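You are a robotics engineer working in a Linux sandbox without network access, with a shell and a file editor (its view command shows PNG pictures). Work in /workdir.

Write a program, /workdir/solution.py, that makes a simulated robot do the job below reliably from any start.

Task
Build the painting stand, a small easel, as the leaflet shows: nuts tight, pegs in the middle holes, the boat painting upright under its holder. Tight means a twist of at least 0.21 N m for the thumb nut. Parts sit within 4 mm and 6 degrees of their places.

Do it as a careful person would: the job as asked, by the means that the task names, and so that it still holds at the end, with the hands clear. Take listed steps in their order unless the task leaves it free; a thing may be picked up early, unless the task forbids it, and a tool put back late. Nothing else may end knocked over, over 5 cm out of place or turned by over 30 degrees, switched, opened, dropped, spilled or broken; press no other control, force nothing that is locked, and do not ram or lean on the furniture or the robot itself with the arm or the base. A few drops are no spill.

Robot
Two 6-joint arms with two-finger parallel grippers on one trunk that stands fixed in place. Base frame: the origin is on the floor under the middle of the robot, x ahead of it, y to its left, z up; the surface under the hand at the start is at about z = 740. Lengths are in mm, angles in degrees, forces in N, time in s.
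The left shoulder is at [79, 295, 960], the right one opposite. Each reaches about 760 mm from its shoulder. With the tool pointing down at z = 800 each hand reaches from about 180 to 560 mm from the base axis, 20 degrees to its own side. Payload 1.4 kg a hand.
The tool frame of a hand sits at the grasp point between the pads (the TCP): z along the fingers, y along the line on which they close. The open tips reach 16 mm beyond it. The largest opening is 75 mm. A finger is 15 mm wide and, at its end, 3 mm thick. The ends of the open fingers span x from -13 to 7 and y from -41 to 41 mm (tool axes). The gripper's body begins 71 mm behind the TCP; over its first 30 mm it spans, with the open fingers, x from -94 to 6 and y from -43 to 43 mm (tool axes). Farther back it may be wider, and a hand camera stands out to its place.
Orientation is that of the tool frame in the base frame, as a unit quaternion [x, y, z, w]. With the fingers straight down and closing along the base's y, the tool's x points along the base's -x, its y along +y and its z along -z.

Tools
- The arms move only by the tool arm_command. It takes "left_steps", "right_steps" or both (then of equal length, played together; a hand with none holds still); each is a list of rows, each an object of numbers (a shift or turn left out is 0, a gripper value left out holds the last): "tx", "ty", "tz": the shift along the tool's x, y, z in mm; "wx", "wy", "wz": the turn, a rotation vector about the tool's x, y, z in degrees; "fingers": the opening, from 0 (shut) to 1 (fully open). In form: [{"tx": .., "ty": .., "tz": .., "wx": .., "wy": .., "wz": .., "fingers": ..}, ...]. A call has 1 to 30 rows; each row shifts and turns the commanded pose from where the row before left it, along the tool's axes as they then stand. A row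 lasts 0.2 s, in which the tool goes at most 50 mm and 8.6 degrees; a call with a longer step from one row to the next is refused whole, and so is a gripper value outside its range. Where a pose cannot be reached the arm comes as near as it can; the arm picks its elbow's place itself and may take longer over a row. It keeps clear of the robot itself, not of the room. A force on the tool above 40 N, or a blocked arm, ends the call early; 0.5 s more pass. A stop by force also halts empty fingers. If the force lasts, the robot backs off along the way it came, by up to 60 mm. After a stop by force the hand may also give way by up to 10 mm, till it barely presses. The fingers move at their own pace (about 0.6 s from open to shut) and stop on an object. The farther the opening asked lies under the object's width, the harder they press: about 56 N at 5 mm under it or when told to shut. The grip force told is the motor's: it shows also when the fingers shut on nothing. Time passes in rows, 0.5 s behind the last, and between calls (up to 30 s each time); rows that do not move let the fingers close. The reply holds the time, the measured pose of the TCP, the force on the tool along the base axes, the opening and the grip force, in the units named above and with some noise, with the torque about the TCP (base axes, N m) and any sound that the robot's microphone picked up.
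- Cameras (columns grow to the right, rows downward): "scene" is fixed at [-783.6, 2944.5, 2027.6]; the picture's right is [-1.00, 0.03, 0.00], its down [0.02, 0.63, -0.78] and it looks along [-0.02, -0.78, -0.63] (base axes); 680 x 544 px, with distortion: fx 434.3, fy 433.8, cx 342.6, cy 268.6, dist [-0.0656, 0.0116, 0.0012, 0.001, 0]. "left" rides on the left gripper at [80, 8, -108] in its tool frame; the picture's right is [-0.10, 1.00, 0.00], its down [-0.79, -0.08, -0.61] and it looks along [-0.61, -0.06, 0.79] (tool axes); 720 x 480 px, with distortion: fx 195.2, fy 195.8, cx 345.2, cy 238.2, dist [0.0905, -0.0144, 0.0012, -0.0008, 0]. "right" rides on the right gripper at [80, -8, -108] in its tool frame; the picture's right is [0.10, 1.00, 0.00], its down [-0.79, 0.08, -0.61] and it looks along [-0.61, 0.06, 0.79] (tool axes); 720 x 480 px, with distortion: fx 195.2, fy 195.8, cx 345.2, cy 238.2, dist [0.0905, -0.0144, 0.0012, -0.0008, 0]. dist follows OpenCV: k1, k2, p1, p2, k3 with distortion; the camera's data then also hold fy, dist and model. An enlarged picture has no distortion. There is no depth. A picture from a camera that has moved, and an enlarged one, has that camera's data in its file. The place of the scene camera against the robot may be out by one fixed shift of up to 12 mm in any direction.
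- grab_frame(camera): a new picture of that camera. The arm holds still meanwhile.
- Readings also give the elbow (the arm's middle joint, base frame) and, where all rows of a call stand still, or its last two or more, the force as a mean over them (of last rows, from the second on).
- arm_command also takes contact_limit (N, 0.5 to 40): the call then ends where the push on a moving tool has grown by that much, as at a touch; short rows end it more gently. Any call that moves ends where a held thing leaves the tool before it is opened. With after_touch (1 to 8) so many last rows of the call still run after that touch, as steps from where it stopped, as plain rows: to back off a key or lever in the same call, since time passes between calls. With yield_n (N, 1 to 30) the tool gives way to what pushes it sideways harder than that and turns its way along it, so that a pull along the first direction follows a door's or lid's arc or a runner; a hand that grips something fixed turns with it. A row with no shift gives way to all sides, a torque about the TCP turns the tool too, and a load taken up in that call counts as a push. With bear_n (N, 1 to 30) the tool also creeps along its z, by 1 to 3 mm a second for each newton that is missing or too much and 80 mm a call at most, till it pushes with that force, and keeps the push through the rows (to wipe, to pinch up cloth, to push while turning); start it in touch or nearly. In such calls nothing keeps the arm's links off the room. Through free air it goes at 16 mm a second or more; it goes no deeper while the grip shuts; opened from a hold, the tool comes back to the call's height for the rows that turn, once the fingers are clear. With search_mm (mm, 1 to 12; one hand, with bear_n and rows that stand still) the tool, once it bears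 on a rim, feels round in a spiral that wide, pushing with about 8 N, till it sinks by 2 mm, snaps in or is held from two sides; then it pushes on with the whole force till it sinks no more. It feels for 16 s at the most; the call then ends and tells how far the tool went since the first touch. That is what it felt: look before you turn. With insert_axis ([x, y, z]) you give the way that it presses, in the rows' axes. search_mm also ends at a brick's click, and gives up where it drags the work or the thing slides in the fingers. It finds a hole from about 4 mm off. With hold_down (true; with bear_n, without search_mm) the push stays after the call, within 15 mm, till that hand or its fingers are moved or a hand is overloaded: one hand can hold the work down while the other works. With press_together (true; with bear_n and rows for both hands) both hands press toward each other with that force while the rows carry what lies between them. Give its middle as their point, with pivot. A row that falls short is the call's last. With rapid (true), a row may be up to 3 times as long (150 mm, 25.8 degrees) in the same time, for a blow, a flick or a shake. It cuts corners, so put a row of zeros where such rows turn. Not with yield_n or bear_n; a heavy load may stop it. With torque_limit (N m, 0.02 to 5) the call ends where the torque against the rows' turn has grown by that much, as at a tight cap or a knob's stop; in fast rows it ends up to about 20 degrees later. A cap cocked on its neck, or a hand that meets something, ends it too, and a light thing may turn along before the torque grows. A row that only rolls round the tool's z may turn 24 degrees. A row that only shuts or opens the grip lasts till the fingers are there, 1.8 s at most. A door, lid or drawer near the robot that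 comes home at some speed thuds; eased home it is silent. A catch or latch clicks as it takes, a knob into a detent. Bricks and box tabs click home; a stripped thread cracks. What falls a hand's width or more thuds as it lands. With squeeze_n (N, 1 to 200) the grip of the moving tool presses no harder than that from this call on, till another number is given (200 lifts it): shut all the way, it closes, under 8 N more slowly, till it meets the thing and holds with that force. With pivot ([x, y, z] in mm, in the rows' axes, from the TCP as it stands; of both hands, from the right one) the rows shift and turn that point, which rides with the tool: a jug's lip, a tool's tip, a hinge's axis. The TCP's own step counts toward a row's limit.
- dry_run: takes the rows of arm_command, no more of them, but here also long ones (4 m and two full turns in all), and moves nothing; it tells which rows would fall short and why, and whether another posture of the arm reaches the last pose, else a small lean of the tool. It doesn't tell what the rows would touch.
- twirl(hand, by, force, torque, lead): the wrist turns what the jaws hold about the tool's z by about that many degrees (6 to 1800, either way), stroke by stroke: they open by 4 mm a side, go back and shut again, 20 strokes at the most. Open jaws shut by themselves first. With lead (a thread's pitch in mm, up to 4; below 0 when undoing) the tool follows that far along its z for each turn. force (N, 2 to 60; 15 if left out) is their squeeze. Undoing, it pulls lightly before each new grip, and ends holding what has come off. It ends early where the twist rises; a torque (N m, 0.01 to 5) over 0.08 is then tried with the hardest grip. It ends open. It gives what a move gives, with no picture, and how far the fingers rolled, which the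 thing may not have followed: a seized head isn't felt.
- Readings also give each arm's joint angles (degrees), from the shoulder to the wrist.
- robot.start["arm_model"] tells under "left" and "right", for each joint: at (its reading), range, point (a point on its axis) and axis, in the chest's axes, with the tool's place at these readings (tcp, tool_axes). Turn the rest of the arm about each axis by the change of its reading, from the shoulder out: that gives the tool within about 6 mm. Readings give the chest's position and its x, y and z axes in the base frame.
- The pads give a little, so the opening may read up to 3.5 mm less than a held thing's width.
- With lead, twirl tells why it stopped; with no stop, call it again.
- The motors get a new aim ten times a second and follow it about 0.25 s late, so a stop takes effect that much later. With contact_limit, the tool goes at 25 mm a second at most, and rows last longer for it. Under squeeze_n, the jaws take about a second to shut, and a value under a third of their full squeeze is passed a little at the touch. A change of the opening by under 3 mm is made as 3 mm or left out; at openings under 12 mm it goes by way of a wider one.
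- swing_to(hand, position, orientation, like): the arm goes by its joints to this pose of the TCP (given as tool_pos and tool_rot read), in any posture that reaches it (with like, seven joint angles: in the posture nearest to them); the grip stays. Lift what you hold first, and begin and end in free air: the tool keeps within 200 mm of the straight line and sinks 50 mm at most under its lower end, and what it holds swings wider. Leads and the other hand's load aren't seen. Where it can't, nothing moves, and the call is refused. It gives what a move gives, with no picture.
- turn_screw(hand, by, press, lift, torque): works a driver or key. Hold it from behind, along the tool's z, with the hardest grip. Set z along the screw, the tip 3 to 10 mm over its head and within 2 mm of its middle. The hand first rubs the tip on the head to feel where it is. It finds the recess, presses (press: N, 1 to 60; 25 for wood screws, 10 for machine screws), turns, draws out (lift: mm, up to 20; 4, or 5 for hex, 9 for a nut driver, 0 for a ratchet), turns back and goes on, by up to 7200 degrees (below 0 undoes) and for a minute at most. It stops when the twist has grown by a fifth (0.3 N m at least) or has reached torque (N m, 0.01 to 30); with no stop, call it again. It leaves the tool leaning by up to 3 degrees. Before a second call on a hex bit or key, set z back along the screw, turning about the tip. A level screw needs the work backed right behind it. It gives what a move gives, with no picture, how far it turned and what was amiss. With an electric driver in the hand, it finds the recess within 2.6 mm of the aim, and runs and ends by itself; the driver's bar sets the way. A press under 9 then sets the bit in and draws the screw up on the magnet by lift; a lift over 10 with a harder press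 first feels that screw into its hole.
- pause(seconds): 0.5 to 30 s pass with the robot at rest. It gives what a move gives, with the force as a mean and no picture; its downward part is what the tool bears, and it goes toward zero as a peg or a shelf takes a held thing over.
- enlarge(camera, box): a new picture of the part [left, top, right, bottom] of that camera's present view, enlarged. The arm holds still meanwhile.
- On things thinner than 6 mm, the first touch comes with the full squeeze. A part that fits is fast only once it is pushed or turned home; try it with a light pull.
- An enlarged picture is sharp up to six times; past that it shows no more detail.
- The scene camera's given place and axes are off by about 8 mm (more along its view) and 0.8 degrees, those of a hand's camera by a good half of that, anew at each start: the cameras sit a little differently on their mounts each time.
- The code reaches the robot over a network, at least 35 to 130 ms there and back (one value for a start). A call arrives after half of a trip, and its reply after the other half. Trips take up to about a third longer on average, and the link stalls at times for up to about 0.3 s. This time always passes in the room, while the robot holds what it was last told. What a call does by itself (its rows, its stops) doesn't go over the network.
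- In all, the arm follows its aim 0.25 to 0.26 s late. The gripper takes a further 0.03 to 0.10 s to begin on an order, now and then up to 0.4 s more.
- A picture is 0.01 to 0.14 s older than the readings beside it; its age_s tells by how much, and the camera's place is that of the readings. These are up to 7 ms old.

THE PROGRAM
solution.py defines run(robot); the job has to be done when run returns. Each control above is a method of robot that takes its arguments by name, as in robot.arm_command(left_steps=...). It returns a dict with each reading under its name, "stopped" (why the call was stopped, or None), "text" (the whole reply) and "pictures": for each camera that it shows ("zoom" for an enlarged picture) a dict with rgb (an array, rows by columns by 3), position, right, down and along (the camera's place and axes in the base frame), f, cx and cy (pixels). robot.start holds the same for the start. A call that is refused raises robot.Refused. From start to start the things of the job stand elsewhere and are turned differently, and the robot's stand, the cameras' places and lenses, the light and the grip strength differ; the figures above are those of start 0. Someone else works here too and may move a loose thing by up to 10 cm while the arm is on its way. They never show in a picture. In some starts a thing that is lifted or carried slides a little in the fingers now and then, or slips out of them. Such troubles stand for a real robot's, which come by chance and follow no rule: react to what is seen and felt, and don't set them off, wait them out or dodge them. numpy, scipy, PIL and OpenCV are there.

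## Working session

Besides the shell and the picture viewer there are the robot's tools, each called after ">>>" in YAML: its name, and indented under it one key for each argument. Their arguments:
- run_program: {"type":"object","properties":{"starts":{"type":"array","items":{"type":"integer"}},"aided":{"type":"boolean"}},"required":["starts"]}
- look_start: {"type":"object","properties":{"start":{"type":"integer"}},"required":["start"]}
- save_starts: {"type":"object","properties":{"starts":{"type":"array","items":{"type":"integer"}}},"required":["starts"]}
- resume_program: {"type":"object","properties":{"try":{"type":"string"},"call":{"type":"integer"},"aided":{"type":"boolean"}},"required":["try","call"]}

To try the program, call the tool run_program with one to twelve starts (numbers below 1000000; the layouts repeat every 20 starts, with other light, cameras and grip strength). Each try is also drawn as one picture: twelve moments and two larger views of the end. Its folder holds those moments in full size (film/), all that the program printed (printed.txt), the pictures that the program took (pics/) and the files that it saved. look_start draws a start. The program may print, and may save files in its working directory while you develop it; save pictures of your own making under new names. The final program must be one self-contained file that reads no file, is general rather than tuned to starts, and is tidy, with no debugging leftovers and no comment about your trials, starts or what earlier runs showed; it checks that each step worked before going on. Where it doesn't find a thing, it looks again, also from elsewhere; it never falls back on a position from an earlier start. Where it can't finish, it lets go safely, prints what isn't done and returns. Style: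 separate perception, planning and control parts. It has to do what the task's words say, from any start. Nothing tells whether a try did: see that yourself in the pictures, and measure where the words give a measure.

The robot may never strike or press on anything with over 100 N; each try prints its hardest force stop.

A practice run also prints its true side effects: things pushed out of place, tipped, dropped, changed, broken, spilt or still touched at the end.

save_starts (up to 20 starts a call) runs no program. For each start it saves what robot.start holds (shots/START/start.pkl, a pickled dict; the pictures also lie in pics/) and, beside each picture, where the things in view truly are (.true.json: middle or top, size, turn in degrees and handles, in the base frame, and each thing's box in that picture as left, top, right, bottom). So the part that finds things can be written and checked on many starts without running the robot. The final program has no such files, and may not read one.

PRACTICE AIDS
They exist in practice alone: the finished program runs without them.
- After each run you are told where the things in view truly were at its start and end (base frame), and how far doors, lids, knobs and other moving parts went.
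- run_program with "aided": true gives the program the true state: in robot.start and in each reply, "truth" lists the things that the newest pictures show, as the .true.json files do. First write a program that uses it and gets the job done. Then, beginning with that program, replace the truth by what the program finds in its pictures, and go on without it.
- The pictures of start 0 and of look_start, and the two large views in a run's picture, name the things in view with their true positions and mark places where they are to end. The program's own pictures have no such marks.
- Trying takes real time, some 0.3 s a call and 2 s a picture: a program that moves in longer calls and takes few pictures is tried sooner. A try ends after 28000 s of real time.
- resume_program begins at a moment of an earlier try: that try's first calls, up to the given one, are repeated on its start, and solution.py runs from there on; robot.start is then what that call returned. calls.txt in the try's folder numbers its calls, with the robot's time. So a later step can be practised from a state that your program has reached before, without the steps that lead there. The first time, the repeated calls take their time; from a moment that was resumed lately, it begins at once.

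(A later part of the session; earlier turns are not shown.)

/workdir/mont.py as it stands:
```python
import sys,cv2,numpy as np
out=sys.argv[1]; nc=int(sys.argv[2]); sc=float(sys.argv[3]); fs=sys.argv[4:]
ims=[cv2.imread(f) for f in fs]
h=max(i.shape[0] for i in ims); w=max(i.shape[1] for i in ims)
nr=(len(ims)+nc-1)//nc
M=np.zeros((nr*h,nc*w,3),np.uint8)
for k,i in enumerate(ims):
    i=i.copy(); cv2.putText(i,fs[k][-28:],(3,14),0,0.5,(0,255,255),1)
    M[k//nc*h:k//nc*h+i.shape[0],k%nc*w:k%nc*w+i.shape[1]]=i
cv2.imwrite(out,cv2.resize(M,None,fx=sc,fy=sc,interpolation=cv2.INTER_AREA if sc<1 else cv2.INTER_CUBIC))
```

```bash
cd /workdir && python3 mont.py v/a.png 3 0.7 runs/045_start66/s152.jpg runs/045_start66/s155.jpg runs/045_start66/s156.jpg runs/045_start60/s35.jpg runs/045_start60/s32.jpg runs/045_start60/s33.jpg && cat src/42_fit.py src/40_view.py
```

```text
class Fit:
    """A part's pose as a picture tells it. information is about steps of the pose in its own
    frame; found is the share of the due edge points that the picture shows."""

    def __init__(self, pose, information, found, count):
        self.pose, self.information, self.found, self.count = pose, information, found, count


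def carry(T):
    """The matrix that tells a small step of a frame as a step of its parent frame."""
    R = T[:3, :3]
    return np.block([[R, math.radians(1) * cross_matrix(T[:3, 3]) @ R], [np.zeros((3, 3)), R]])


def doubt(mm, degrees, axes=np.eye(4)):
    """The covariance of a pose that is unsure by so much along and about the axes of a frame."""
    sigma = np.r_[np.broadcast_to(mm, 3), np.broadcast_to(degrees, 3)]
    return carry(axes) @ np.diag(sigma ** 2.0) @ carry(axes).T


def polish(view, shape, pose, expected, covariance, others, reaches):
    """Draw the part's edges onto the nearest fitting ones of the picture."""
    stiffness = np.linalg.inv(covariance)
    fit = Fit(pose, np.zeros((6, 6)), 0.0, 0)
    for reach in reaches:
        outline = Outline(view, shape, pose, others)
        if len(outline.pixels) < 8:
            break
        offsets, weights = outline.peaks(reach)
        slopes = np.stack([((view.project(apply(pose @ from_step(nudge), outline.local)) - outline.pixels)
                            * outline.normal).sum(1) for nudge in np.eye(6) * 0.02], 1) / 0.02
        strayed = to_step(inv(expected) @ pose)
        finest = max(0.8, reach / 8, 0.3 * view.f[0] / np.linalg.norm(apply(pose, outline.local) - view.pose[:3, 3], axis=1).mean())
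        step = np.zeros(6)
        for width in np.geomspace(reach / 2, finest, 8):
            misses = offsets - (slopes @ step)[:, None]
            belief = weights * np.exp(-0.5 * (misses / width) ** 2)
            support = belief.max(1)
            belief /= belief.sum(1, keepdims=True) + 0.15
            belief *= outline.share[:, None] / width ** 2
            information = slopes.T * belief.sum(1) @ slopes
            step = np.linalg.solve(information + stiffness,
                                   slopes.T @ (belief * offsets).sum(1) - stiffness @ strayed)
        pose = pose @ from_step(step)
        due = np.clip(np.linalg.norm(outline.step, axis=1) / 2.5, 0.2, 1) * outline.share ** 0.7
        fit = Fit(pose, information, float(support @ due / due.sum()), len(support))
    return fit


def slides(view, shape, pose, others, reach, count):
    """The poses, slid across the picture by up to reach pixels, whose outlines lie best on edges."""
    outline = Outline(view, shape, pose, others, spacing=9.0)
    if len(outline.pixels) < 8:
        return []
    coarse = max(1.5, reach / 14)
    tones = cv2.resize(view.tones / CONTRAST.astype(np.float32), None, fx=1 / coarse, fy=1 / coarse,
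                       interpolation=cv2.INTER_AREA)
    n = int(reach / coarse) + 1
    slopes = [np.pad(cv2.Sobel(tones, -1, dx, 1 - dx) / 4, ((n + 1,) * 2, (n + 1,) * 2, (0, 0))) for dx in (1, 0)]
    score = np.zeros((2 * n + 1, 2 * n + 1))
    for (u, v), normal, step in zip(((outline.pixels + 0.5) / coarse).astype(int) + 1, outline.normal, outline.step):
        patch = np.s_[v:v + 2 * n + 1, u:u + 2 * n + 1]
        due = np.linalg.norm(step)
        seen = (slopes[0][patch] * normal[0] + slopes[1][patch] * normal[1]) @ (step / due)
        score += np.tanh(np.maximum(seen, -0.3 * seen) / 1.5) * min(due / 2.5, 1)
    rows, cols = np.nonzero(score == ndimage.maximum_filter(score, 3))
    centre = apply(pose, outline.local.mean(0))
    pixel = view.project(centre)
    depth = (centre - view.pose[:3, 3]) @ view.pose[:3, 2]
    poses = []
    for k in np.argsort(-score[rows, cols])[:count]:
        here, there = view.rays([pixel, pixel + (np.array([cols[k], rows[k]]) - n) * coarse])
        poses.append(shift(*(there - here) * depth) @ pose)
    return poses


def fit_part(view, shape, expected, covariance, others=()):
    """The best fit of a part near its expected pose; covariance tells how near."""
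    spread = np.sqrt(np.linalg.eigvalsh((carry(shift(*-shape.middle)) @ covariance
                                         @ carry(shift(*-shape.middle)).T)[:3, :3])[-1])
    distance = np.linalg.norm(apply(expected, shape.middle) - view.pose[:3, 3])
    reach = float(np.clip(2.5 * spread * view.f[0] / distance, 4, 110))
    starts = [expected] + (slides(view, shape, expected, others, reach, 3) if reach > 6 else [])
    first = int(np.clip(reach / 2, 5, 16))
    stiffness = np.linalg.inv(covariance)

    def merit(fit):
        strayed = to_step(inv(expected) @ fit.pose)
        return fit.found - 0.003 * strayed @ stiffness @ strayed

    best = max((polish(view, shape, start, expected, covariance, others, (first, 5)) for start in starts), key=merit)
    return polish(view, shape, best.pose, expected, covariance, others, (4, 3))


# =============================================================================
# Perception: pictures, and fitting the parts' edges to them
# =============================================================================

# How each material shows: log brightness, yellowness and warmth, against pale wood.
TONES = {"wood": (0, 0, 0), "dark": (-1.1, -0.15, -0.1), "brass": (0, 0.7, 0.7),
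         "steel": (-0.4, 0, -0.45), "canvas": (0.1, 0, -0.7), "robot": (-1.3, 0, -0.55),
         "table": (-0.3, 0.28, 0.45), "room": (0, 0, -0.5), "paper": (0.2, 0, -0.45), "sea": (-0.4, -0.1, -1.6)}
CONTRAST = np.array([0.22, 0.07, 0.16])
SPREAD_OF_TONES = np.array([0.35, 0.11, 0.2], np.float32)


class View:
    """One picture with its lens; pose is the camera's (x right, y down, z along)."""

    def __init__(self, picture, pose):
        self.rgb, self.pose = picture["rgb"], pose
        self.f = np.array([picture["f"], picture.get("fy", picture["f"])], float)
        self.centre = np.array([picture["cx"], picture["cy"]], float)
        self.dist = np.array(picture.get("dist", np.zeros(5)), float)
        self.size = np.array(self.rgb.shape[1::-1])
        soft = cv2.GaussianBlur(self.rgb.astype(np.float32), (0, 0), 0.8)
        r, g, b = np.log(soft + 8).transpose(2, 0, 1)
        self.tones = np.dstack([(r + 2 * g + b) / 4, 2 * g - r - b, r - b])

    def project(self, points):
        """Pixels of points given in the base frame; far outside for what the lens cannot see."""
        local = apply(inv(self.pose), points)
        depth = np.maximum(local[..., 2], 1e-3)
        x, y = local[..., 0] / depth, local[..., 1] / depth
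        k1, k2, p1, p2, k3 = self.dist
        r2 = np.minimum(x * x + y * y, 4.0)
        gain = 1 + r2 * (k1 + r2 * (k2 + r2 * k3))
        u = x * gain + 2 * p1 * x * y + p2 * (r2 + 2 * x * x)
        v = y * gain + p1 * (r2 + 2 * y * y) + 2 * p2 * x * y
        return np.clip(np.stack([u, v], -1) * self.f + self.centre, -1e4, 1e4)

    def rays(self, pixels):
        lens = np.array([[self.f[0], 0, self.centre[0]], [0, self.f[1], self.centre[1]], [0, 0, 1]])
        flat = cv2.undistortPoints(np.reshape(pixels, (-1, 1, 2)).astype(float), lens, self.dist)[:, 0]
        return np.c_[flat, np.ones(len(flat))] @ self.pose[:3, :3].T

    def shows(self, pixels, border=3):
        return ((pixels > border) & (pixels < self.size - 1 - border)).all(-1)

    def sample(self, pixels):
        pixels = pixels.astype(np.float32)
        return cv2.remap(self.tones, pixels[..., 0], pixels[..., 1], cv2.INTER_LINEAR,
                         borderMode=cv2.BORDER_REPLICATE)


def trace(bodies, eye, rays):
    """What rays meet first among (shape, pose) bodies: (share of the ray, tone, material)."""
    with np.errstate(divide="ignore", invalid="ignore"):
        ground = eye + rays * ((TABLE - eye[2]) / rays[:, 2])[:, None]
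    on_table = (rays[:, 2] < 0) & (ground[:, 0] > 100) & (ground[:, 0] < 900)
    material = np.where(on_table, "table", "room").astype(object)
    nearest, shade = np.full(len(rays), np.inf), np.zeros(len(rays))
    for shape, pose in bodies:
        share, solid, normal = shape.cast(apply(inv(pose), eye), rays @ pose[:3, :3])
        hit = share < nearest
        nearest[hit] = share[hit]
        material[hit] = [shape.solids[i].tone for i in solid[hit]]
        shade[hit] = 0.5 * (normal[hit] @ pose[2, :3] - 1)
    tone = np.array([TONES[name] for name in material], float).reshape(-1, 3)
    return nearest, tone + np.outer(shade, [1, 0, -0.15]), material


class Outline:
    """Points on the edges of a part that a view should show, with the step of tone due there."""

    def __init__(self, view, shape, pose, others=(), spacing=7.0):
        self.view = view
        eye = view.pose[:3, 3]
        a, b, n0, n1 = shape.edges.transpose(1, 0, 2)
        to_eye = apply(inv(pose), eye) - (a + b) / 2
        sees0, sees1 = (n0 * to_eye).sum(1) > 0, (n1 * to_eye).sum(1) > 0
        opening = np.arange(len(a)) >= shape.first_opening
        rounded = ((n0 * n1).sum(1) > 0.85) & ~opening
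        shown = np.where(rounded, sees0 != sees1, sees0 | sees1)
        shown[opening] = ((n0 * to_eye).sum(1) > 0.25 * np.linalg.norm(to_eye, axis=1))[opening]
        length = np.linalg.norm(view.project(apply(pose, a)) - view.project(apply(pose, b)), axis=1)
        counts = np.where(shown & (length > 1), np.clip(np.round(length / spacing), 1, 90), 0).astype(int)
        edge = np.repeat(np.arange(len(a)), counts)
        share = (np.arange(len(edge)) - np.repeat(np.cumsum(counts) - counts, counts) + 0.5) / counts[edge]
        local = a[edge] + (b - a)[edge] * share[:, None]
        points = apply(pose, local)
        pixels = view.project(points)
        along = view.project(apply(pose, local + (b - a)[edge] * 1e-3)) - pixels
        along /= np.linalg.norm(along, axis=1, keepdims=True) + 1e-12
        normal = np.c_[-along[:, 1], along[:, 0]]
        keep = np.flatnonzero(view.shows(pixels))
        step = np.zeros((0, 3))
        if len(keep):
            rays = np.vstack([points[keep] - eye, view.rays(pixels[keep] + 2 * normal[keep]),
                              view.rays(pixels[keep] - 2 * normal[keep])])
            reach, tone, material = trace([(shape, pose), *others], eye, rays)
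            reach, tone, material = reach.reshape(3, -1), tone.reshape(3, -1, 3), material.reshape(3, -1)
            step = tone[1] - tone[2]
            step[opening[edge[keep]]] = (0.9, 0, 0)
            free = (1 - reach[0]) * np.linalg.norm(rays[:len(keep)], axis=1) < 0.8
            free &= np.abs(step).sum(1) > 1e-3
            hidden = material == "robot"
            free &= hidden[1] != hidden[2] if shape.solids[0].tone == "robot" else ~hidden.any(0)
            keep, step = keep[free], step[free] / CONTRAST
        self.local, self.pixels, self.normal, self.along = local[keep], pixels[keep], normal[keep], along[keep]
        self.step, edge = step, edge[keep]
        self.share = np.minimum(length[edge] / spacing, 1) / (1 + np.bincount(edge)[edge] / 8)

    def evidence(self, reach):
        """How much like the due edge the picture is at whole pixels to either side of each point."""
        offsets = np.arange(-reach - 3, reach + 4)
        line = self.pixels[:, None] + offsets[:, None] * self.normal[:, None]
        profile = sum(self.view.sample(line + k * self.along[:, None]) for k in (-2.5, -0.8, 0.8, 2.5))
        profile /= 4 * CONTRAST
        near, wide = profile[:, 4:-2] - profile[:, 2:-4], profile[:, 6:] - profile[:, :-6]
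        due = np.linalg.norm(self.step, axis=1)[:, None]
        size = np.linalg.norm(near, axis=2)
        agrees = (near * self.step[:, None]).sum(2) / (size * due + 1e-9)
        trust = np.clip(due / 2.5, 0, 0.9)
        lasting = np.clip((near * wide).sum(2) / (size * size + 1e-9), 0.2, 1.3)
        return size, size * lasting * (1 - trust + trust * np.clip(agrees + 0.2, 0, 1))

    def peaks(self, reach):
        """Likely edges beside each point: (offsets in pixels, weights from 0 to 1)."""
        size, worth = self.evidence(reach + 1)
        before, here, after = size[:, :-2], size[:, 1:-1], size[:, 2:]
        weight = np.where((here > before) & (here >= after), worth[:, 1:-1] ** 2, 0)
        offset = np.arange(-reach, reach + 1) + (after - before) / (2 * (2 * here - before - after) + 1e-9)
        best = np.argsort(-weight, axis=1)[:, :4]
        weight = np.take_along_axis(weight, best, 1)
        weight = weight / (weight + 1) * (weight / (weight[:, :1] + 1e-9)) ** 0.5
        return np.clip(np.take_along_axis(offset, best, 1), -reach - 1, reach + 1), weight
```

View /workdir/v/a.png

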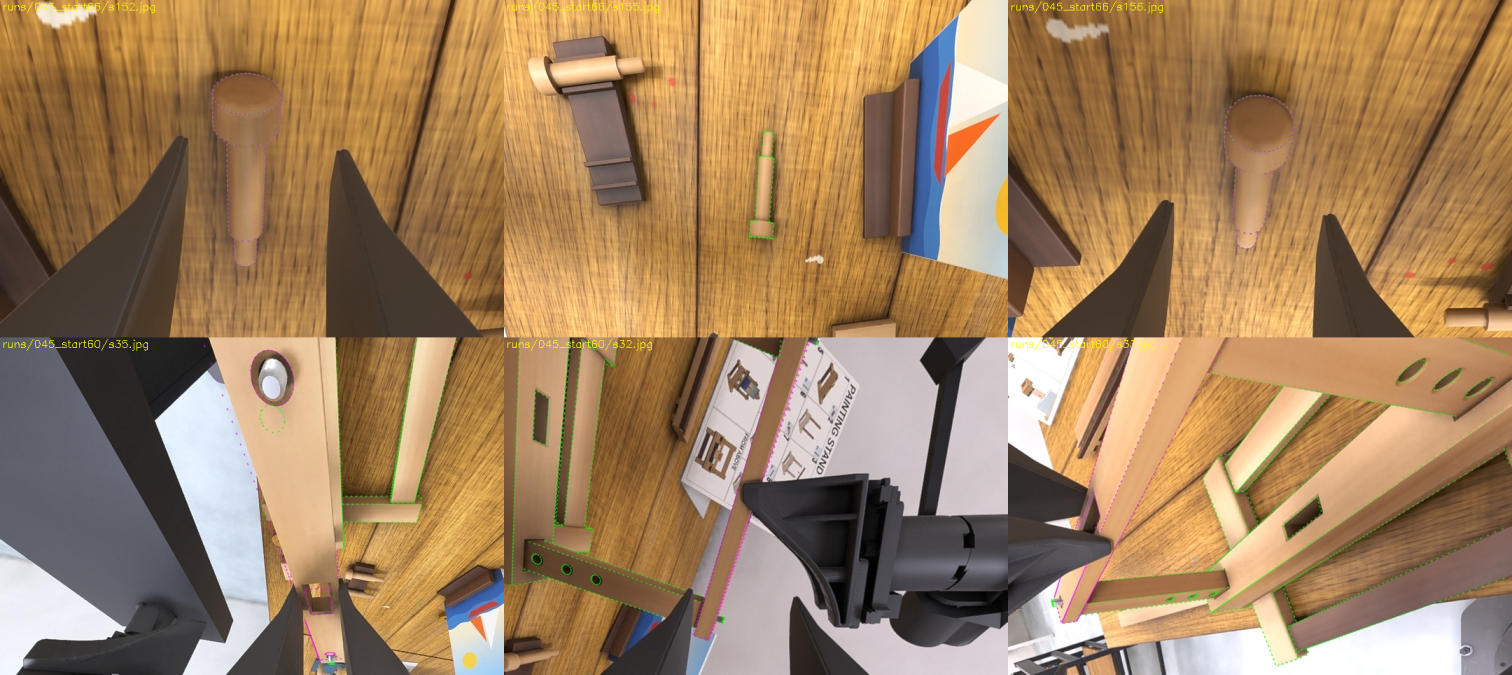

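```bash
cd /workdir/runs/045_start60 && awk '/CP right upright/{f=1} f' log.txt | cut -c1-150 | sed -n '10,75p' | grep -v '^  s'
```

```text
    [ 0.1  0.8 19.5] 0 [2.7 1.  1.7]
    [-0.5  0.  14.6] 0 [2.2 2.5 1.4]
    [-0.4  0.3  7.7] 0 [2.  2.5 1.4]
    [-0.2  0.7  1.1] 0 [2.6 2.7 1.1]
    [-0.1 -0.4  0.8] 0 [1.3 1.7 1.6]
    [-0.4 -0.6  0.6] 2 [-0.8  0.3  1. ]
    [-0.6 -0.6  0.3] 4 [1.2 1.2 4.4]
    [-0.3 -0.6 -0.1] 5 [-1.5 -0.3  4. ]
  pushed 3.6 
    [-1.2 -0.5  0.6] 0 [1.6 1.7 3.9]
    [-1.2 -0.4  0.3] 2 [-1.3 -0.8  2.5]
    [-1.6 -0.8  0.1] 4 [1.  0.9 7.7]
    [-1.4 -0.6 -0.1] 5 [ 0.6 -0.4  7.3]
  pushed 2.2 astray
    [ 0.5  0.7 22.5] 0 [ 0.3 -0.5  0.6]
    [ 0.5  0.2 19.7] 0 [-1.6 -1.7 -1.6]
    [-0.2 -0.  16.2] 0 [0.1 1.2 1.1]
    [-0.6 -0.  10.3] 0 [-1.  -0.5 -2.1]
    [-0.6  0.1  4.7] 0 [2.2 1.7 0.2]
    [-0.5 -0.4  1.2] 0 [2.2 2.9 1.1]
    [-1.3 -1.3  1. ] 0 [2.4 1.7 2.6]
    [-1.3 -2.1  0.7] 2 [-0.3  0.4  2.8]
    [-1.5 -2.1  0.4] 4 [-0.9  0.4  3.7]
    [-1.3 -1.7  0.2] 5 [ 0.1 -0.1  4.3]
  pushed 2.3 astray
    [-0.3  0.6 18.2] 0 [1.  1.8 1.3]
    [-0.1 -0.2 13.7] 0 [1.5 1.7 1. ]
    [-0.7  0.   8.3] 0 [7.2 8.6 4.7]
    [-0.3 -0.1  1.3] 0 [1.7 2.7 1.3]
    [-1.9 -1.5  0.9] 0 [1.2 1.8 2.7]
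    [-1.8 -1.7  0.8] 2 [1.8 1.1 4.2]
    [-2.2 -1.4  0.4] 4 [0.4 0.8 4.1]
    [-2.1 -1.5  0.4] 5 [1.5 1.3 7. ]
  pushed 2.4 astray
    [-0.2  0.  22.4] 0 [2.5 1.5 1.4]
    [-0.5 -0.1 19.8] 0 [1.5 2.6 1.7]
    [-0.9 -0.2 19.4] 0 [1.2 2.6 2.5]
    [-0.6 -1.1 17.7] 2 [0.4 0.4 1.3]
    [-1.  -1.6 13.3] 1 [ 0.  -0.3  0.3]
    [-0.1 -1.7  8.6] 0 [5.4 5.8 3.4]
    [-0.5 -1.4  0.9] 0 [1.9 0.6 2. ]
    [-0.8 -1.1  0.7] 0 [2.  1.3 1.4]
    [-2.  -1.6 -0.1] 2 [0.1 0.2 3.5]
```

```bash
cd /workdir/runs/045_start66 && awk '/CP rail/{f=1} /CP right nut/{f=0} f' log.txt | grep -v '^    \[' | grep -v '^  s' | cut -c1-150 | head -70; grep -n -B3 -A6 'base is not' log.txt | cut -c1-200 | head -40
```

```text
CP rail call=248 t=415
[248] take nut right m=4.2 last=True at [ 277. -316.  760.] z=[ 1. -6. -8.] w=28.0 skew=0
  width 26.8
  pushed 7.6 
   gap 0.45 6.1 6.0 7
   gap 0.43 15.5 15.7 -4
  pushed 8.1 
   gap 0.42 6.1 6.2 -1
   gap 0.43 11.1 11.8 -3
  pushed 8.3 
  pushed 7.8 
   gap 0.42 5.9 6.1 3
   gap 0.42 12.3 12.5 -4
  pushed 8.4 
  pushed 8.1 
   gap 0.43 5.8 6.3 -2
   gap 0.43 16.3 16.7 -5
  pushed 8.5 astray
  pushed 8.0 
   gap 0.4 6.1 6.3 -1
   gap 0.41 11.7 11.7 -4
  pushed 7.4 astray
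  pushed 7.9 
   gap 0.44 6.0 6.0 -2
   gap 0.42 11.3 11.5 -4
  pushed 7.2 
   gap 0.43 6.4 6.5 -4
   gap 0.42 10.6 11.1 -3
  pushed 7.1 
   gap 0.42 6.2 6.2 -1
   gap 0.41 12.7 12.7 -4
Trouble: the nut does not catch its thread
[711] put_away
[724] take nut right m=3.9 last=True at [ 280. -427.  760.] z=[ 4.  5. -8.] w=28.0 skew=0
  width 26.5
  pushed 5.6 
   gap 0.63 6.0 6.2 -9
   gap 0.47 5.1 16.1 -8
  [804] stopped: stopped in row 7 (right hand): the torque grew by the amount asked; the commanded pose is now the measured one
   twists 0.1 [0.0, 0.0, -0.05, -0.03, -0.07, 0.02, 0.04, -0.04, -0.02, -0.01, -0.02, -0.04, 0.0, -0.02, -0.01, -0.01, -0.0, -0.02, -0.0, -0.02, 0.01,
  [887] stopped: stopped in row 6 (right hand): the torque grew by the amount asked; the commanded pose is now the measured one
   twists 0.06 [0.0, 0.0, 0.07, 0.06, 0.01, 0.02, 0.02, 0.1, 0.03, 0.01, 0.04, 0.08, 0.03, 0.0, 0.01, 0.05, 0.08, 0.18, 0.24, 0.17, 0.12, 0.12, 0.15]
  [942] stopped: stopped in row 7 (right hand): the torque grew by the amount asked; the commanded pose is now the measured one
   twists 0.09 [0.0, 0.0, 0.04, -0.02, -0.01, -0.02, 0.0, 0.01, -0.01, -0.03, -0.01, -0.01, 0.01, -0.05, -0.03, -0.02, -0.05, -0.03, 0.0, 0.02, -0.02,
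  [978] stopped: stopped in row 7 (right hand): the torque grew by the amount asked; the commanded pose is now the measured one
   twists 0.1 [0.0, 0.0, -0.02, 0.06, -0.0, 0.01, -0.02, -0.06, -0.08, -0.01, -0.02, 0.01, -0.03, 0.02, 0.01, 0.01, -0.02, 0.04, 0.01, -0.03, 0.04, -0
  [1041] stopped: stopped in row 6 (right hand): the torque grew by the amount asked; the commanded pose is now the measured one
   twists 0.13 [0.0, 0.0, -0.05, -0.07, -0.06, -0.05, -0.05, 0.09, -0.01, -0.04, -0.02, 0.02, 0.04, 0.04, 0.04, 0.14, 0.14, 0.13, 0.17, 0.21, 0.18, 0.
  [1072] stopped: stopped in row 2 (right hand): the torque grew by the amount asked; the commanded pose is now the measured one
   twists 0.13 [0.0, 0.0, 0.07, 0.18, 0.16, 0.23, 0.21, 0.24, 0.33, 0.31]
result nut [-2.1  0.9 -0.4] [-0.7 -0.4  0.2]
CP left nut call=1089 t=1502
[1089] take nut right m=6.8 last=True at [ 462. -221.  763.] z=[  2.  -1. -10.] w=28.0 skew=0
  width 26.3
  pushed 6.7 
   gap 0.48 6.6 6.5 2
   gap 0.47 6.8 9.5 -2
  [1228] stopped: stopped in row 17 (right hand): the torque grew by the amount asked; the commanded pose is now the measured one
   twists 0.14 [0.0, 0.0, 0.05, 0.26, 0.14, 0.2, 0.24, 0.27, 0.33, 0.29]
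result nut [-0.1  0.4  0.9] [-0.1 -1.1 -0.7]
15-  s8 r nut 0.82/105 [ 1.  -1.5  0.3  0.6  0.1 -1.2] x1 
16-[67] take base left m=13.0 last=True at [468.  64. 791.] z=[ -1.  -2. -10.] w=40.4 skew=0
17-  s9 l base 0.06/709 [ 1.1  1.9 -0.6  0.6  0.1  0.8] base 0.10/689 [ -4.5 -21.3  -1.1  -1.8  -1.   -1.7] x-1 NO
18:Trouble: the base is not where it was
19-[74] search base[483.  39. 773.]
20-  s10 l base 0.69/676 [-0.7  1.5  2.2  0.1 -0.  -0.8] x2 
21-  s11 l base 0.70/508 [-0.  -0.3 -0.2  0.1 -0.3  0. ] x2 
22-[78] take base right m=13.0 last=True at [458. -30. 790.] z=[-2.  3. -9.] w=40.4 skew=0
23-  s12 r base 0.72/605 [-2.2 -0.9  2.9 -0.  -0.1  0.1] x3 
24-  colours 0.42
--
27-  s14 r base* 0.62/627 [ 0.   0.   0.  -0.1 -0.   0. ] x0 
28-  s15 r base 0.69/661 [ 1.6 -0.9 -0.2  0.  -0.1 -0.1] x0 
29-  colours 0.29
30:Trouble: the base is not where it was
31-[101] search base[324.  14. 776.]
32-  s16 l base 0.64/649 [ 2.2  3.5  0.4 -0.1  0.1 -1. ] x2 
33-  s17 l base 0.60/709 [ 0.5 -0.1  0.7 -0.1 -0.1 -0.1] x1 
34-CP base call=106 t=195
35-CP gather call=107 t=197
36-[107] take upright left m=8.6 last=True at [347. 299. 760.] z=[-1.  5. -9.] w=24.0 skew=0
```

```bash
cd /workdir/runs/045_start68 && awk '/CP right peg/{f=1} f' log.txt | cut -c1-165 | grep -v '^    \[' | head -120
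```

```text
CP right peg call=794 t=1337
[794] take ledge left m=4.2 last=True at [476. 294. 779.] z=[  0.  -0. -10.] w=5.0 skew=0
  s102 l ledge 0.69/267 [-2.2  0.4 -0.  -0.3  0.3  0.1] x1 
  s103 l ledge* 0.62/151 [ 0.  -0.1  0.5 -1.6 -0.1 -0.1] x1 
  width 4.3
  s104 l ledge* 0.34/126 [ 0.1 -0.  -0.7 -0.3 -0.4 -0.1] ledge* 0.38/149 [ 1.3  1.8 -8.6 -0.6 -2.6 -0.6] x-1 NO
  s105 l base 0.58/593 [-1.9  4.6  0.9 -0.4 -0.2  0.5] ledge* 0.41/124 [ 0.9  1.5 -6.9 -0.6 -3.4 -0.8] x20 
  s106 r base 0.42/679 [ 1.5 -2.1 -0.2 -0.   0.2  0.1] ledge* 0.31/446 [-2.   1.6  0.2  0.5  2.3 -1. ] x19 
  s107 r base 0.27/761 [ 1.3  3.3  1.5  0.1  0.3 -0.1] base 0.27/761 [ 1.3  3.3  1.5  0.1  0.3 -0.1] ledge* 0.35/333 [ 0.2 -3.7  6.3 -0.5  2.   1. ] x63 NO
  s108 r base 0.36/525 [-2.2  1.9 -1.8 -0.8  0.1 -0. ] ledge* 0.54/403 [-1.6 -3.2  5.4 -0.2  1.6  0.6] x125 
  s109 l ledge* 0.36/152 [ 0.2  0.8 -3.3 -0.3 -0.7  0.4] ledge* 0.37/152 [ 1.1  1.  -4.3 -0.3 -0.1  0.5] x-1 NO
  s110 l base 0.54/578 [ 1.  -0.3  1.9  0.2 -0.1 -0.4] ledge* 0.41/146 [ 0.1  0.7 -3.3 -0.4 -0.6  0.4] x4 
  pushed -3.9 
  s111 r base 0.46/563 [-0.5  1.1 -1.3 -0.4 -0.1  0.1] ledge 0.43/618 [-4.3  0.3 -0.3 -0.2  2.4  1.7] x5 
  s112 r base 0.37/713 [ 0.1 -1.1  0.4  0.7  0.   0.2] ledge 0.39/294 [ 0.2 -2.1  1.7  0.4 -0.   0.4] x20 
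result ledge [-4.3 -1.6  1.7] [0.1 2.3 1.5]
Trouble: the ledge does not sit in its place
  s113 r base 0.51/705 [-0.7 -1.1  1.   0.3  0.3  0.2] x3 
  s114 r base 0.45/574 [-1.   0.6 -0.6 -0.3 -0.2 -0. ] ledge 0.46/633 [-1.4 -0.9  0.9 -5.3  2.7  1.9] x11 
  s115 r base 0.41/905 [ 1.3  0.8 -1.5  0.5 -0.  -0.1] ledge 0.37/290 [-1.1  0.5 -1.5  0.5 -0.4 -0.4] x27 
result ledge [-1.8 -4.   1.9] [-5.   2.6  1.8]
  s116 r base 0.39/821 [-0.9 -1.2 -0.7  0.2  0.   0.4] ledge 0.38/327 [-3.4 -4.2  2.  -0.4  2.4  1.9] x7 
  s117 r base 0.49/585 [ 0.3 -0.5 -1.8 -0.5 -0.4 -0.2] ledge 0.44/514 [ 2.3 -0.  -2.5  0.1 -0.   0.2] x14 
result ledge [-1.9 -3.9  2.9] [-0.3  2.3  1.5]
CP ledge call=858 t=1475
  s118 r painting 0.59/203 [ 1.9  0.1  0.9  0.6 -0.4 -0.6] x5 
[861] take painting left m=11.6 last=True at [ 554. -139.  892.] z=[ 1. -9. -3.] w=16.0 skew=0
  s119 l painting 0.63/133 [ 2.1  1.  -0.7 -0.1  0.  -0.3] x1 
  s120 l painting* 0.59/150 [ 1.6  0.7  0.4  0.5 -0.2  0.7] x1 
  width 15.4
  s121 l painting* 0.45/134 [ 2.2 -0.3  1.1  0.   1.3 -0.1] x1 
  s122 l base 0.23/480 [-2.   0.7  0.8  0.5  0.6  0.5] base 0.22/480 [-2.3  0.7  0.9  0.5  0.6  0.5] painting* 0.44/141 [ 0.9 -0.1  0.4  0.1  1.2 -0. ] x0 NO
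  s123 r base 0.36/817 [ 0.4  1.   2.  -0.3  0.3 -0.8] painting* 0.54/228 [-0.5  0.5 -3.2  0.   0.4  0.1] x7 
  s124 r base 0.28/1013 [ 0.6 -1.3 -1.1  0.1  0.3  0.6] base 0.28/1013 [ 0.7 -1.3 -1.   0.1  0.3  0.7] painting* 0.66/94 [ 0.2  0.6 -0.1  0.  -0.3  0. ] x1 NO
  s125 r base 0.33/952 [ 1.3 -0.   0.5  0.4  0.3  0.5] painting* 0.70/199 [-0.9 -0.7 -0.1 -0.5  0.2 -0.6] x56 
  s126 l painting* 0.44/123 [ 0.7 -1.1  0.9  0.2  0.7 -0.3] x2 
  s127 l base 0.33/308 [-2.9 -1.2  0.3 -0.1 -0.1  0.4] painting* 0.41/129 [ 1.1 -0.3  0.   0.2  1.1 -0.1] x2 
  pushed 0.9 
  s128 r base 0.29/1168 [ 2.2 -0.1 -0.6 -0.1  0.1  0. ] base 0.25/1164 [ 2.9 -0.6 -0.2  0.   0.3  0. ] painting* 0.63/157 [-2.1 -1.2  0.5 -0.3 -0.4 -0.4] x4 NO
  s129 r base 0.27/1130 [ 2.1 -1.2 -0.8 -0.1  0.8  0.2] base 0.27/1135 [ 2.1 -1.2 -0.8 -0.1  0.8  0.2] painting* 0.70/85 [-0.7  1.3  4.7  0.5  0.1 -0.1] x27 NO
  s130 r base 0.22/786 [ 0.6  3.  -0.3 -0.5 -0.5 -0.3] base 0.23/834 [ 1.7  1.8 -0.9 -0.1 -0.2 -0.3] painting* 0.64/137 [-0.5  0.9 -0.9 -0.3  0.  -0.3] x3 NO
  s131 r base 0.35/999 [-0.1  0.9  0.2 -0.5 -0.3 -0. ] painting* 0.70/143 [-1.8 -1.4 -0.5 -0.3 -0.7 -0.3] x17 
  centre [ 1.3 -0.7  0.5]
  s132 l painting* 0.45/111 [ 2.4  0.2  0.1 -0.1  0.4  0.2] x1 
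  s133 l base 0.31/538 [-1.3 -1.7 -0.5 -0.   0.2 -0.2] painting* 0.41/117 [0.9 0.1 0.1 0.1 0.9 0.1] x1 
  s134 r base 0.27/1051 [ 3.8  1.1 -0.5  0.1  0.2 -0.3] base 0.27/1052 [ 3.8  1.2 -0.5  0.1  0.2 -0.3] painting* 0.70/172 [-1.2 -0.4  0.7  0.   0.1 -0.2] x1 NO
  s135 r base 0.24/788 [ 1.2  3.7 -0.8 -0.4 -0.5 -0.1] base 0.22/793 [ 2.6  2.6 -1.1  0.  -0.  -0.1] painting* 0.63/134 [-1.2  0.5 -0.7 -0.1  0.2 -0.7] x7 NO
  s136 r base 0.26/998 [ 4.2 -1.  -2.3 -0.   0.5  0.2] base 0.26/1021 [-0.8  1.9  3.2 -0.5 -0.5 -5.4] painting* 0.50/51 [ 0.8  0.7  0.1  0.2  0.2 -0. ] x1 NO
  s137 r base 0.31/1170 [ 3.2  0.4 -0.8  0.3  0.6 -0. ] painting* 0.73/102 [-0.8 -0.8 -0.5  0.1  0.4  0.2] x8 
  centre [-1.1  0.5  0.9]
  s138 l painting* 0.63/104 [1.8 0.  0.3 0.  0.3 0.2] x1 
  s139 l base 0.34/519 [-3.8 -1.6 -0.8 -0.7  0.3  0. ] painting* 0.57/118 [0.5 0.1 0.  0.1 0.7 0.1] x4 
  s140 r base 0.34/989 [ 1.4  0.4  0.2  0.4 -0.3  0.3] painting* 0.74/197 [-3.1 -1.4 -0.8  0.3  0.4  0.2] x10 
  s141 r base 0.30/1113 [ 0.9 -2.8 -1.7  1.3 -0.2 -0.1] painting* 0.58/56 [ 1.4  2.8 -0.   0.3 -0.   0.2] x92 
  centre [ 1.7  0.8 -1.1]
  s142 l painting* 0.49/96 [ 2.2  0.3  1.6 -0.1 -0.2 -0.3] x2 
  s143 l base 0.30/382 [-1.9 -0.8  0.9  0.2 -0.3  0. ] base 0.31/338 [-1.5 -2.8  1.3  0.1 -0.5 -1.1] painting* 0.46/104 [ 0.4  0.1  0.   0.   0.7 -0. ] x0 NO
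  s144 r base 0.35/986 [-1.7  0.2  0.6 -0.1  0.3  0.4] painting* 0.73/196 [-3.4 -1.4 -0.1  0.2  0.8  0.3] x9 
  s145 r base 0.35/1002 [ 1.6 -1.3 -0.6  0.2  0.3  0.1] painting 0.82/111 [-1.1  4.   0.  -0.1 -0.1  3.7] x7 
  s146 r base 0.28/810 [-0.1 -2.  -0.7  1.3 -0.2 -0. ] base 0.27/810 [-0.2 -2.  -0.7  1.3 -0.2 -0. ] painting 0.59/159 [ 0.5 -2.3 -1.4  0.5  0.  -3.4] x44 NO
  s147 r base 0.28/1081 [-0.8 -0.7 -0.8 -0.1  0.1  0.4] base 0.35/1073 [-0.8 -3.1 -1.3  1.3 -0.1  0.8] painting 0.41/81 [ 1.1 -0.1 -1.5 -0.2 -0.5 -0.1] x4 NO
  s148 r base 0.29/990 [-1.1 -1.7 -0.6  0.9 -0.3 -0.2] base 0.29/989 [-1.2 -2.  -0.5  1.  -0.3 -0.2] painting 0.47/65 [ 0.1 -0.9  0.1  0.1  0.5 -0.5] x2 NO
result painting [-2.1  2.7 -0.9] [ 0.  -0.2  1.4]
CP painting call=982 t=1675
[982] take holder right m=11.1 last=True at [ 331. -529.  762.] z=[ 6.  2. -8.] w=52.0 skew=0
  s149 r holder 0.55/255 [ 1.   1.9 -2.5 -0.3  0.3  0.4] x4 
  colours 0.26
Trouble: the holder is not where it was
  s150 r base 0.35/1086 [-0.4  1.7 -0.5 -0.1 -0.5 -0.1] x3 
[992] search holder[ 337. -529.  750.]
  s151 r holder 0.48/169 [ 2.8  1.2  1.8  0.2 -0.3 -2.4] x4 
  s152 r holder 0.53/89 [ 2.2 -0.4  1.  -0.1 -0.1  0. ] x3 
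[996] take holder right m=12.6 last=False at [ 334. -529.  762.] z=[  0.   0. -10.] w=52.0 skew=0
  s153 r holder 0.48/260 [ 2.9  0.8 -2.3  0.3 -0.   0.2] x4 
  colours 0.70
  s154 r holder* 0.46/250 [ 0.3 -0.4  0.2  0.2 -0.6 -0.4] x1 
  width 51.3
  s155 r holder* 0.40/251 [ 0.   0.1 -0.2  0.   0.3  0. ] x0 
  s156 r holder 0.49/268 [-0.3 -0.  -0.7  0.  -0.2  0.1] x0 
  colours 0.73
[1013] take holder right m=10.7 last=True at [ 391. -426.  762.] z=[ 3.  6. -8.] w=52.0 skew=0
  s157 r holder 0.44/262 [ 1.6 -0.  -0.8 -0.1  0.4  0. ] x2 
  colours 0.41
  s158 r holder* 0.34/216 [-2.1  0.   0.3 -0.1 -0.2  0.2] holder* 0.34/216 [-2.3  0.   0.2 -0.1 -0.1  0.2] x-1 NO
  width 51.3
  s159 r holder* 0.31/196 [-2.2 -0.2  0.2 -0.4 -0.3  0.5] holder* 0.31/196 [-2.3 -0.2  0.2 -0.4 -0.3  0.6] x-1 NO
  s160 r base 0.23/226 [ 3.4 -0.8  1.9 -0.3 -0.1  0.5] base 0.25/255 [10.7  1.1 -2.   1.4  0.4  0.3] holder* 0.27/138 [-1.6 -0.4  0.3 -0.3 -0.5  0.4] holder* 0.27/13
  s161 l base 0.48/274 [ 0.7  3.8 -1.9  1.6 -0.9 -1. ] holder* 0.45/155 [-2.6  0.2  0.6  0.3 -0.2  0. ] x11 
  s162 l base 0.49/319 [-6.5 -2.4  1.9 -0.4  1.8  1.3] holder* 0.47/194 [-3.3 -0.6 -0.  -0.2  0.2  0.9] x84 
    wiggle 2.5 [-0.7 -0.5 38.5] -4.2
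  s163 r holder* 0.31/215 [ 0.2  0.1 -0.8 -0.4 -0.   0.2] holder* 0.31/215 [ 0.2  0.1 -0.8 -0.4 -0.   0.2] x-1 NO
  s164 r base 0.29/240 [ 2.9 -1.5  1.6 -0.7  0.6  1.3] base 0.29/240 [ 3.  -1.5  1.7 -0.7  0.6  1.4] holder* 0.28/145 [-0.1  0.  -0.9 -0.4  0.1  0.2] holder* 0.28/14
  s165 l base 0.41/549 [-6.7 -3.7 -1.1 -1.5  0.7  1.6] holder* 0.27/188 [-3.1  1.9 -2.4  0.2 -0.2  0.1] holder* 0.27/188 [-3.1  1.9 -2.4  0.2 -0.2  0.1] x10 NO
  s166 l base 0.54/179 [ 7.4  3.  -0.1  0.6 -1.2 -1.1] holder* 0.44/178 [ 0.1  1.3 -0.1 -0.6 -0.4  0.5] x29 
  pushed 39.9 
  s167 r base 0.31/228 [ 5.7  1.9  2.9  0.3 -0.3  0.1] base 0.31/230 [ 6.3  2.1  3.1  0.4 -0.2  0.1] holder* 0.27/161 [ 1.8 -0.6 -0.7  0.1 -0.2 -0.1] holder* 0.27/16
  s168 l base 0.60/318 [-3.6  3.6 -0.5  0.9  0.9  0.6] holder* 0.39/144 [-2.8 -0.1 -0.5  0.2 -0.5  0.2] x10 
  s169 l base 0.38/478 [-1.7 -4.4 -0.1 -1.1  0.2  0. ] holder* 0.35/157 [ 1.1  0.1 -1.   0.8 -0.1 -0.3] holder* 0.35/157 [ 1.2  0.2 -1.1  0.8 -0.1 -0.3] x13 NO
  s170 l base 0.49/185 [ 2.8  2.2  1.   1.1 -0.8  0.2] holder* 0.48/187 [1.4 1.4 0.8 0.3 0.1 0. ] x27 
    wiggle 2.5 [ 0.7 -1.  38.4] 2.9
  s171 r holder* 0.31/215 [ 3.5 -0.4 -0.2  0.   0.  -0.2] holder* 0.31/214 [ 3.6 -0.4 -0.2  0.  -0.  -0.2] x-1 NO
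  s172 r base 0.26/210 [ 8.2 -1.1  1.8 -0.1 -0.3 -0.1] base 0.26/209 [ 8.5 -1.1  2.  -0.1 -0.4 -0. ] holder* 0.28/156 [ 3.4 -0.5 -0.3 -0.  -0.  -0.2] holder* 0.28/15
  s173 l base 0.59/328 [-1.   2.3 -0.8  0.6  0.3  0.5] holder* 0.41/140 [-0.2  0.7  0.4 -0.  -0.3 -0.1] x2 
  pushed 39.9 
  s174 r base 0.24/199 [ 4.  -0.9  4.3 -0.4 -0.5 -0.2] base 0.27/215 [ 9.9 -1.5  3.2 -0.5  0.1 -0.8] holder* 0.29/165 [ 3.5 -0.9 -0.6  0.1  0.3 -0.2] holder* 0.29/16
  s175 l base 0.59/318 [-0.7  0.5 -0.5  0.1  0.2  0.1] holder* 0.41/144 [-0.8 -0.4 -0.6  0.   0.1  0.1] x1 
  s176 l base 0.36/450 [-0.9 -4.5  1.2 -1.1 -0.1 -0.2] holder* 0.32/156 [ 1.6  0.6 -0.2  1.   0.1 -0.5] holder* 0.33/156 [ 1.7  0.7 -0.3  1.   0.1 -0.5] x19 NO
  s177 l base 0.47/185 [ 3.1  2.1  0.7  1.1 -0.9  0.2] holder* 0.50/186 [1.8 1.5 0.6 0.5 0.4 0.1] x40 
    wiggle 2.5 [ 0.4 -1.  38.5] 1.6
  s178 r holder* 0.33/215 [ 4.2 -0.6 -0.2  0.1  0.1 -0.2] holder* 0.33/215 [ 4.3 -0.6 -0.2  0.1  0.1 -0.2] x-1 NO
  s179 r base 0.27/219 [-0.  -1.1  5.  -0.3  0.5  0.1] base 0.26/229 [ 8.5 -1.6  2.  -0.2 -0.4 -0.2] holder* 0.30/157 [ 4.2 -0.7 -0.3  0.   0.1 -0.2] holder* 0.30/15
  s180 l base 0.58/329 [-1.3  1.7 -0.9  0.4  0.3  0.4] holder* 0.41/139 [ 0.   1.1  0.1 -0.  -0.1 -0.2] x2 
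  pushed 40.0 
  s181 r base 0.27/213 [ 9.4 -0.1  3.8 -0.1 -1.2 -0.2] base 0.28/212 [10.1  0.   4.1 -0.  -1.2 -0.1] holder* 0.30/162 [ 4.  -1.3 -0.4  0.1  0.1 -0.1] holder* 0.30/16
  s182 l base 0.58/316 [ 1.4 -0.4  0.6  0.1  0.1 -0.1] holder* 0.42/146 [ 1.  -1.6  0.1  0.1 -0.2 -0.1] x2 
  s183 l base 0.35/409 [ 1.5 -0.6 -0.   0.1 -1.  -0.5] holder* 0.40/146 [ 0.8  0.4 -0.8  0.9  0.1 -0.3] x43 
    wiggle 2.5 [-0.5 -0.1 38.7] 1.9
  s184 r holder* 0.34/214 [ 3.6  0.1 -0.2 -0.1  0.2 -0. ] holder* 0.34/215 [ 3.6  0.1 -0.1 -0.1  0.2  0. ] x-1 NO
  s185 r base 0.27/226 [ 8.1 -1.6  2.1 -0.5 -0.4 -0.2] base 0.26/250 [11.9 -2.   1.4 -0.4  1.7 -1.1] holder* 0.32/155 [ 3.5  0.1 -0.2 -0.2  0.2 -0. ] holder* 0.32/15
  s186 l base 0.40/537 [-2.  -3.2  1.  -0.9 -0.1  0.3] holder* 0.29/178 [ 1.   1.9  0.1  0.8  0.2 -0.5] holder* 0.29/178 [ 1.1  1.9  0.1  0.9  0.2 -0.5] x3 NO
```

```bash
cd /workdir && R=runs/045_start68; python3 mont.py v/a.png 3 0.7 $R/s106.jpg $R/s108.jpg $R/s111.jpg $R/s112.jpg $R/s116.jpg $R/s125.jpg $R/s164.jpg $R/s162.jpg $R/s158.jpg; cat src/44_estimate.py
```

```text
# =============================================================================
# Perception: where the hands and the things truly are, from all sightings
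# =============================================================================

SHAKE = doubt(0.5, 0.15)                         # how far a hand is off in ways that are not learnt


class Arm:
    """The true pose of a hand at given readings. Its errors are learnt from pictures:
    joint zeros, the stand's shift and tilt, the joints' give under weight, the camera's seat."""

    USUAL = np.r_[np.zeros(11), 0.05, 0.03, 0.35, 0.8, 0.0, np.zeros(6)]
    SPREAD = np.r_[1.0, 1.0, 1.5, 3.0, 3.0, 3.0, 12, 12, 12, 0.8, 0.8, 0.04, 0.06, 0.3, 0.5, 0.7, 3, 3, 5, 0.5, 0.5, 0.5]
    WEIGHTS = np.array([0.0137, 0.0098, 0.0044, 0.0039, 0.0078])
    CENTRES = [(0, 0, 130), (120, 0, 55), (0, 0, -50), (0, 0, -10), (-25, 0, -95)]

    def __init__(self, side, seat):
        self.side, self.seat = side, seat
        self.root = shift(60, 300 * side, 960)
        self.errors = self.USUAL.copy()
        self.q, self.width = np.zeros(6), WIDEST

    def axes(self, frames):
        """A point on the axis of each joint but the first, and its direction."""
        shoulder, elbow, wrist, palm = frames[:4]
        ways = [T[..., :3, 1] for T in (shoulder, elbow, wrist)] + [self.side * palm[..., :3, k] for k in (0, 2)]
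        return np.stack([T[..., :3, 3] for T in (shoulder, elbow, wrist, palm, palm)], -2), np.stack(ways, -2)

    def torques(self, q):
        """Gravity's torque in N m on all joints but the first."""
        frames = links(self.side, q)
        points, ways = self.axes(frames)
        beyond = np.triu(np.ones((5, 5))) * self.WEIGHTS
        centres = np.stack([apply(T, centre) for T, centre in zip(frames, self.CENTRES)], -2)
        levers = beyond @ centres - beyond.sum(1)[:, None] * points
        return levers[..., 0] * ways[..., 1] - levers[..., 1] * ways[..., 0]

    def stand(self):
        return about(self.root, from_step(np.r_[self.errors[6:11], 0]))

    def skew(self, torques):
        """By how much the joints truly stand off their readings."""
        return self.errors[:6] + np.insert(self.errors[11:16] * torques, 0, 0, axis=-1)

    def frames(self, q):
        stand = self.stand()
        return [stand @ T for T in links(self.side, q + self.skew(self.torques(q)))]

    def tool(self, q=None):
        return self.frames(self.q if q is None else q)[-1]

    def mount(self):
        """The camera's pose in the tool frame."""
        return self.seat @ from_step(self.errors[16:])

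    def solve(self, tool):
        """The joint readings at which the hand truly has this pose."""
        true = joints(self.side, inv(self.stand()) @ tool)
        q = true - self.skew(self.torques(true - self.errors[:6]))
        return np.where(true[..., 2:3] < 16, true, q)

    def slopes(self, q):
        """The tool's steps (base frame) for a unit of each error."""
        stand, torques = self.stand(), self.torques(q)
        points, ways = self.axes(links(self.side, q + self.skew(torques)))
        points, ways = np.vstack([self.root[:3, 3], points]), np.vstack([-self.side * Z, ways])
        screws = carry(stand) @ np.c_[np.radians(np.cross(points, ways)), ways].T
        return np.hstack([screws, carry(stand @ self.root)[:, :5], screws[:, 1:] * torques, np.zeros((6, 6))])

    def camera_slopes(self, q):
        return np.hstack([self.slopes(q)[:, :16], carry(self.tool(q) @ self.mount())])


class Shot(View):
    """A view from a hand's camera, with how both arms stood and the tall things that hide the table."""

    def __init__(self, picture, arm, arms):
        super().__init__(picture, None)
        self.arm, self.blinds = arm, []
        self.postures, self.widths = {a: a.q for a in arms}, {a: round(a.width) for a in arms}
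        self.refresh()

    def refresh(self):
        """Place the camera and the robot's own parts by what is now known of the arms' errors."""
        self.tools = {arm: arm.tool(q) for arm, q in self.postures.items()}
        self.pose = self.tools[self.arm] @ self.arm.mount()
        self.robot = [(shape, tool) for arm, tool in self.tools.items() for shape in gripper(self.widths[arm])]
        self.robot.append((TRUNK, self.arm.stand()))

    def materials(self):
        return materials(self, self.robot + self.blinds)


class Place:
    """Where something is: in the base frame, or in the tool frame of the arm that carries it."""

    def __init__(self, pose, covariance, carrier=None):
        self.pose, self.first_covariance, self.carrier = pose, covariance, carrier

    def pose_in(self, shot):
        return shot.tools[self.carrier] @ self.pose if self.carrier else self.pose


class Estimator:
    """A Kalman filter over both arms' errors and the places that it tracks."""

    def __init__(self, arms):
        self.arms, self.places = list(arms), []
        self.spread = np.tile(Arm.SPREAD, len(arms))
        self.covariance = np.diag(self.spread ** 2)

    def span(self, item):
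        n = len(Arm.SPREAD)
        if item in self.arms:
            return np.arange(n) + n * self.arms.index(item)
        return np.arange(6) + len(self.spread) + 6 * self.places.index(item)

    def track(self, place):
        self.places.append(place)
        self.covariance = block_diag(self.covariance, place.first_covariance)

    def forget(self, place):
        self.covariance = np.delete(np.delete(self.covariance, self.span(place), 0), self.span(place), 1)
        self.places.remove(place)

    def loosen(self, item, covariance):
        self.covariance[np.ix_(self.span(item), self.span(item))] += covariance

    def slopes(self, shot, place):
        """How a place seems to step in a shot for a step of each unknown, and of the camera alone."""
        back = carry(inv(place.pose_in(shot)))
        slopes = np.zeros((6, len(self.covariance)))
        slopes[:, self.span(shot.arm)] = -back @ shot.arm.camera_slopes(shot.postures[shot.arm])
        if place.carrier:
            slopes[:, self.span(place.carrier)] += back @ place.carrier.slopes(shot.postures[place.carrier])
        if place in self.places:
            slopes[:, self.span(place)] = np.eye(6)
        return slopes, back @ carry(shot.tools[shot.arm]) * (place.carrier is not shot.arm)

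    def expected(self, shot, place):
        """The covariance of where a shot will show a place."""
        slopes, shaken = self.slopes(shot, place)
        return slopes @ self.covariance @ slopes.T + 4 * shaken @ SHAKE @ shaken.T + place.first_covariance * (place not in self.places)

    def update(self, shot, fits):
        """Take in what one shot shows of some places; fits is {place: Fit}."""
        for arm in self.arms:
            self.loosen(arm, np.diag(0.01 * Arm.SPREAD) ** 2)
        seen = {place: inv(shot.pose) @ fit.pose for place, fit in fits.items()}
        information = block_diag(*(fit.information for fit in fits.values()))
        rough = block_diag(*(doubt(0.15, 0.1, inv(fit.pose) @ shot.pose @ shift(z=200)) for fit in fits.values()))
        unity, moved = np.eye(len(rough)), np.zeros(len(self.covariance))
        for _ in range(2):
            slopes, shaken = (np.vstack(part) for part in zip(*(self.slopes(shot, place) for place in fits)))
            miss = np.concatenate([to_step(inv(place.pose_in(shot)) @ shot.pose @ seen[place]) for place in fits]) + slopes @ moved
            noise, due = rough + shaken @ SHAKE @ shaken.T, slopes @ self.covariance @ slopes.T
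            surprise = miss @ np.linalg.solve(unity + information @ (due + noise), information) @ miss
            damping = 1 + surprise / (15 * len(fits))
            gain = self.covariance @ slopes.T @ np.linalg.solve(damping * unity + information @ (due + damping * noise), information)
            self.move(gain @ miss - moved)
            moved = gain @ miss
            shot.refresh()
        self.covariance -= gain @ slopes @ self.covariance
        self.covariance = (self.covariance + self.covariance.T) / 2
        return surprise

    def move(self, step):
        for arm in self.arms:
            arm.errors = arm.errors + step[self.span(arm)]
        for place in self.places:
            place.pose = place.pose @ from_step(step[self.span(place)])
```

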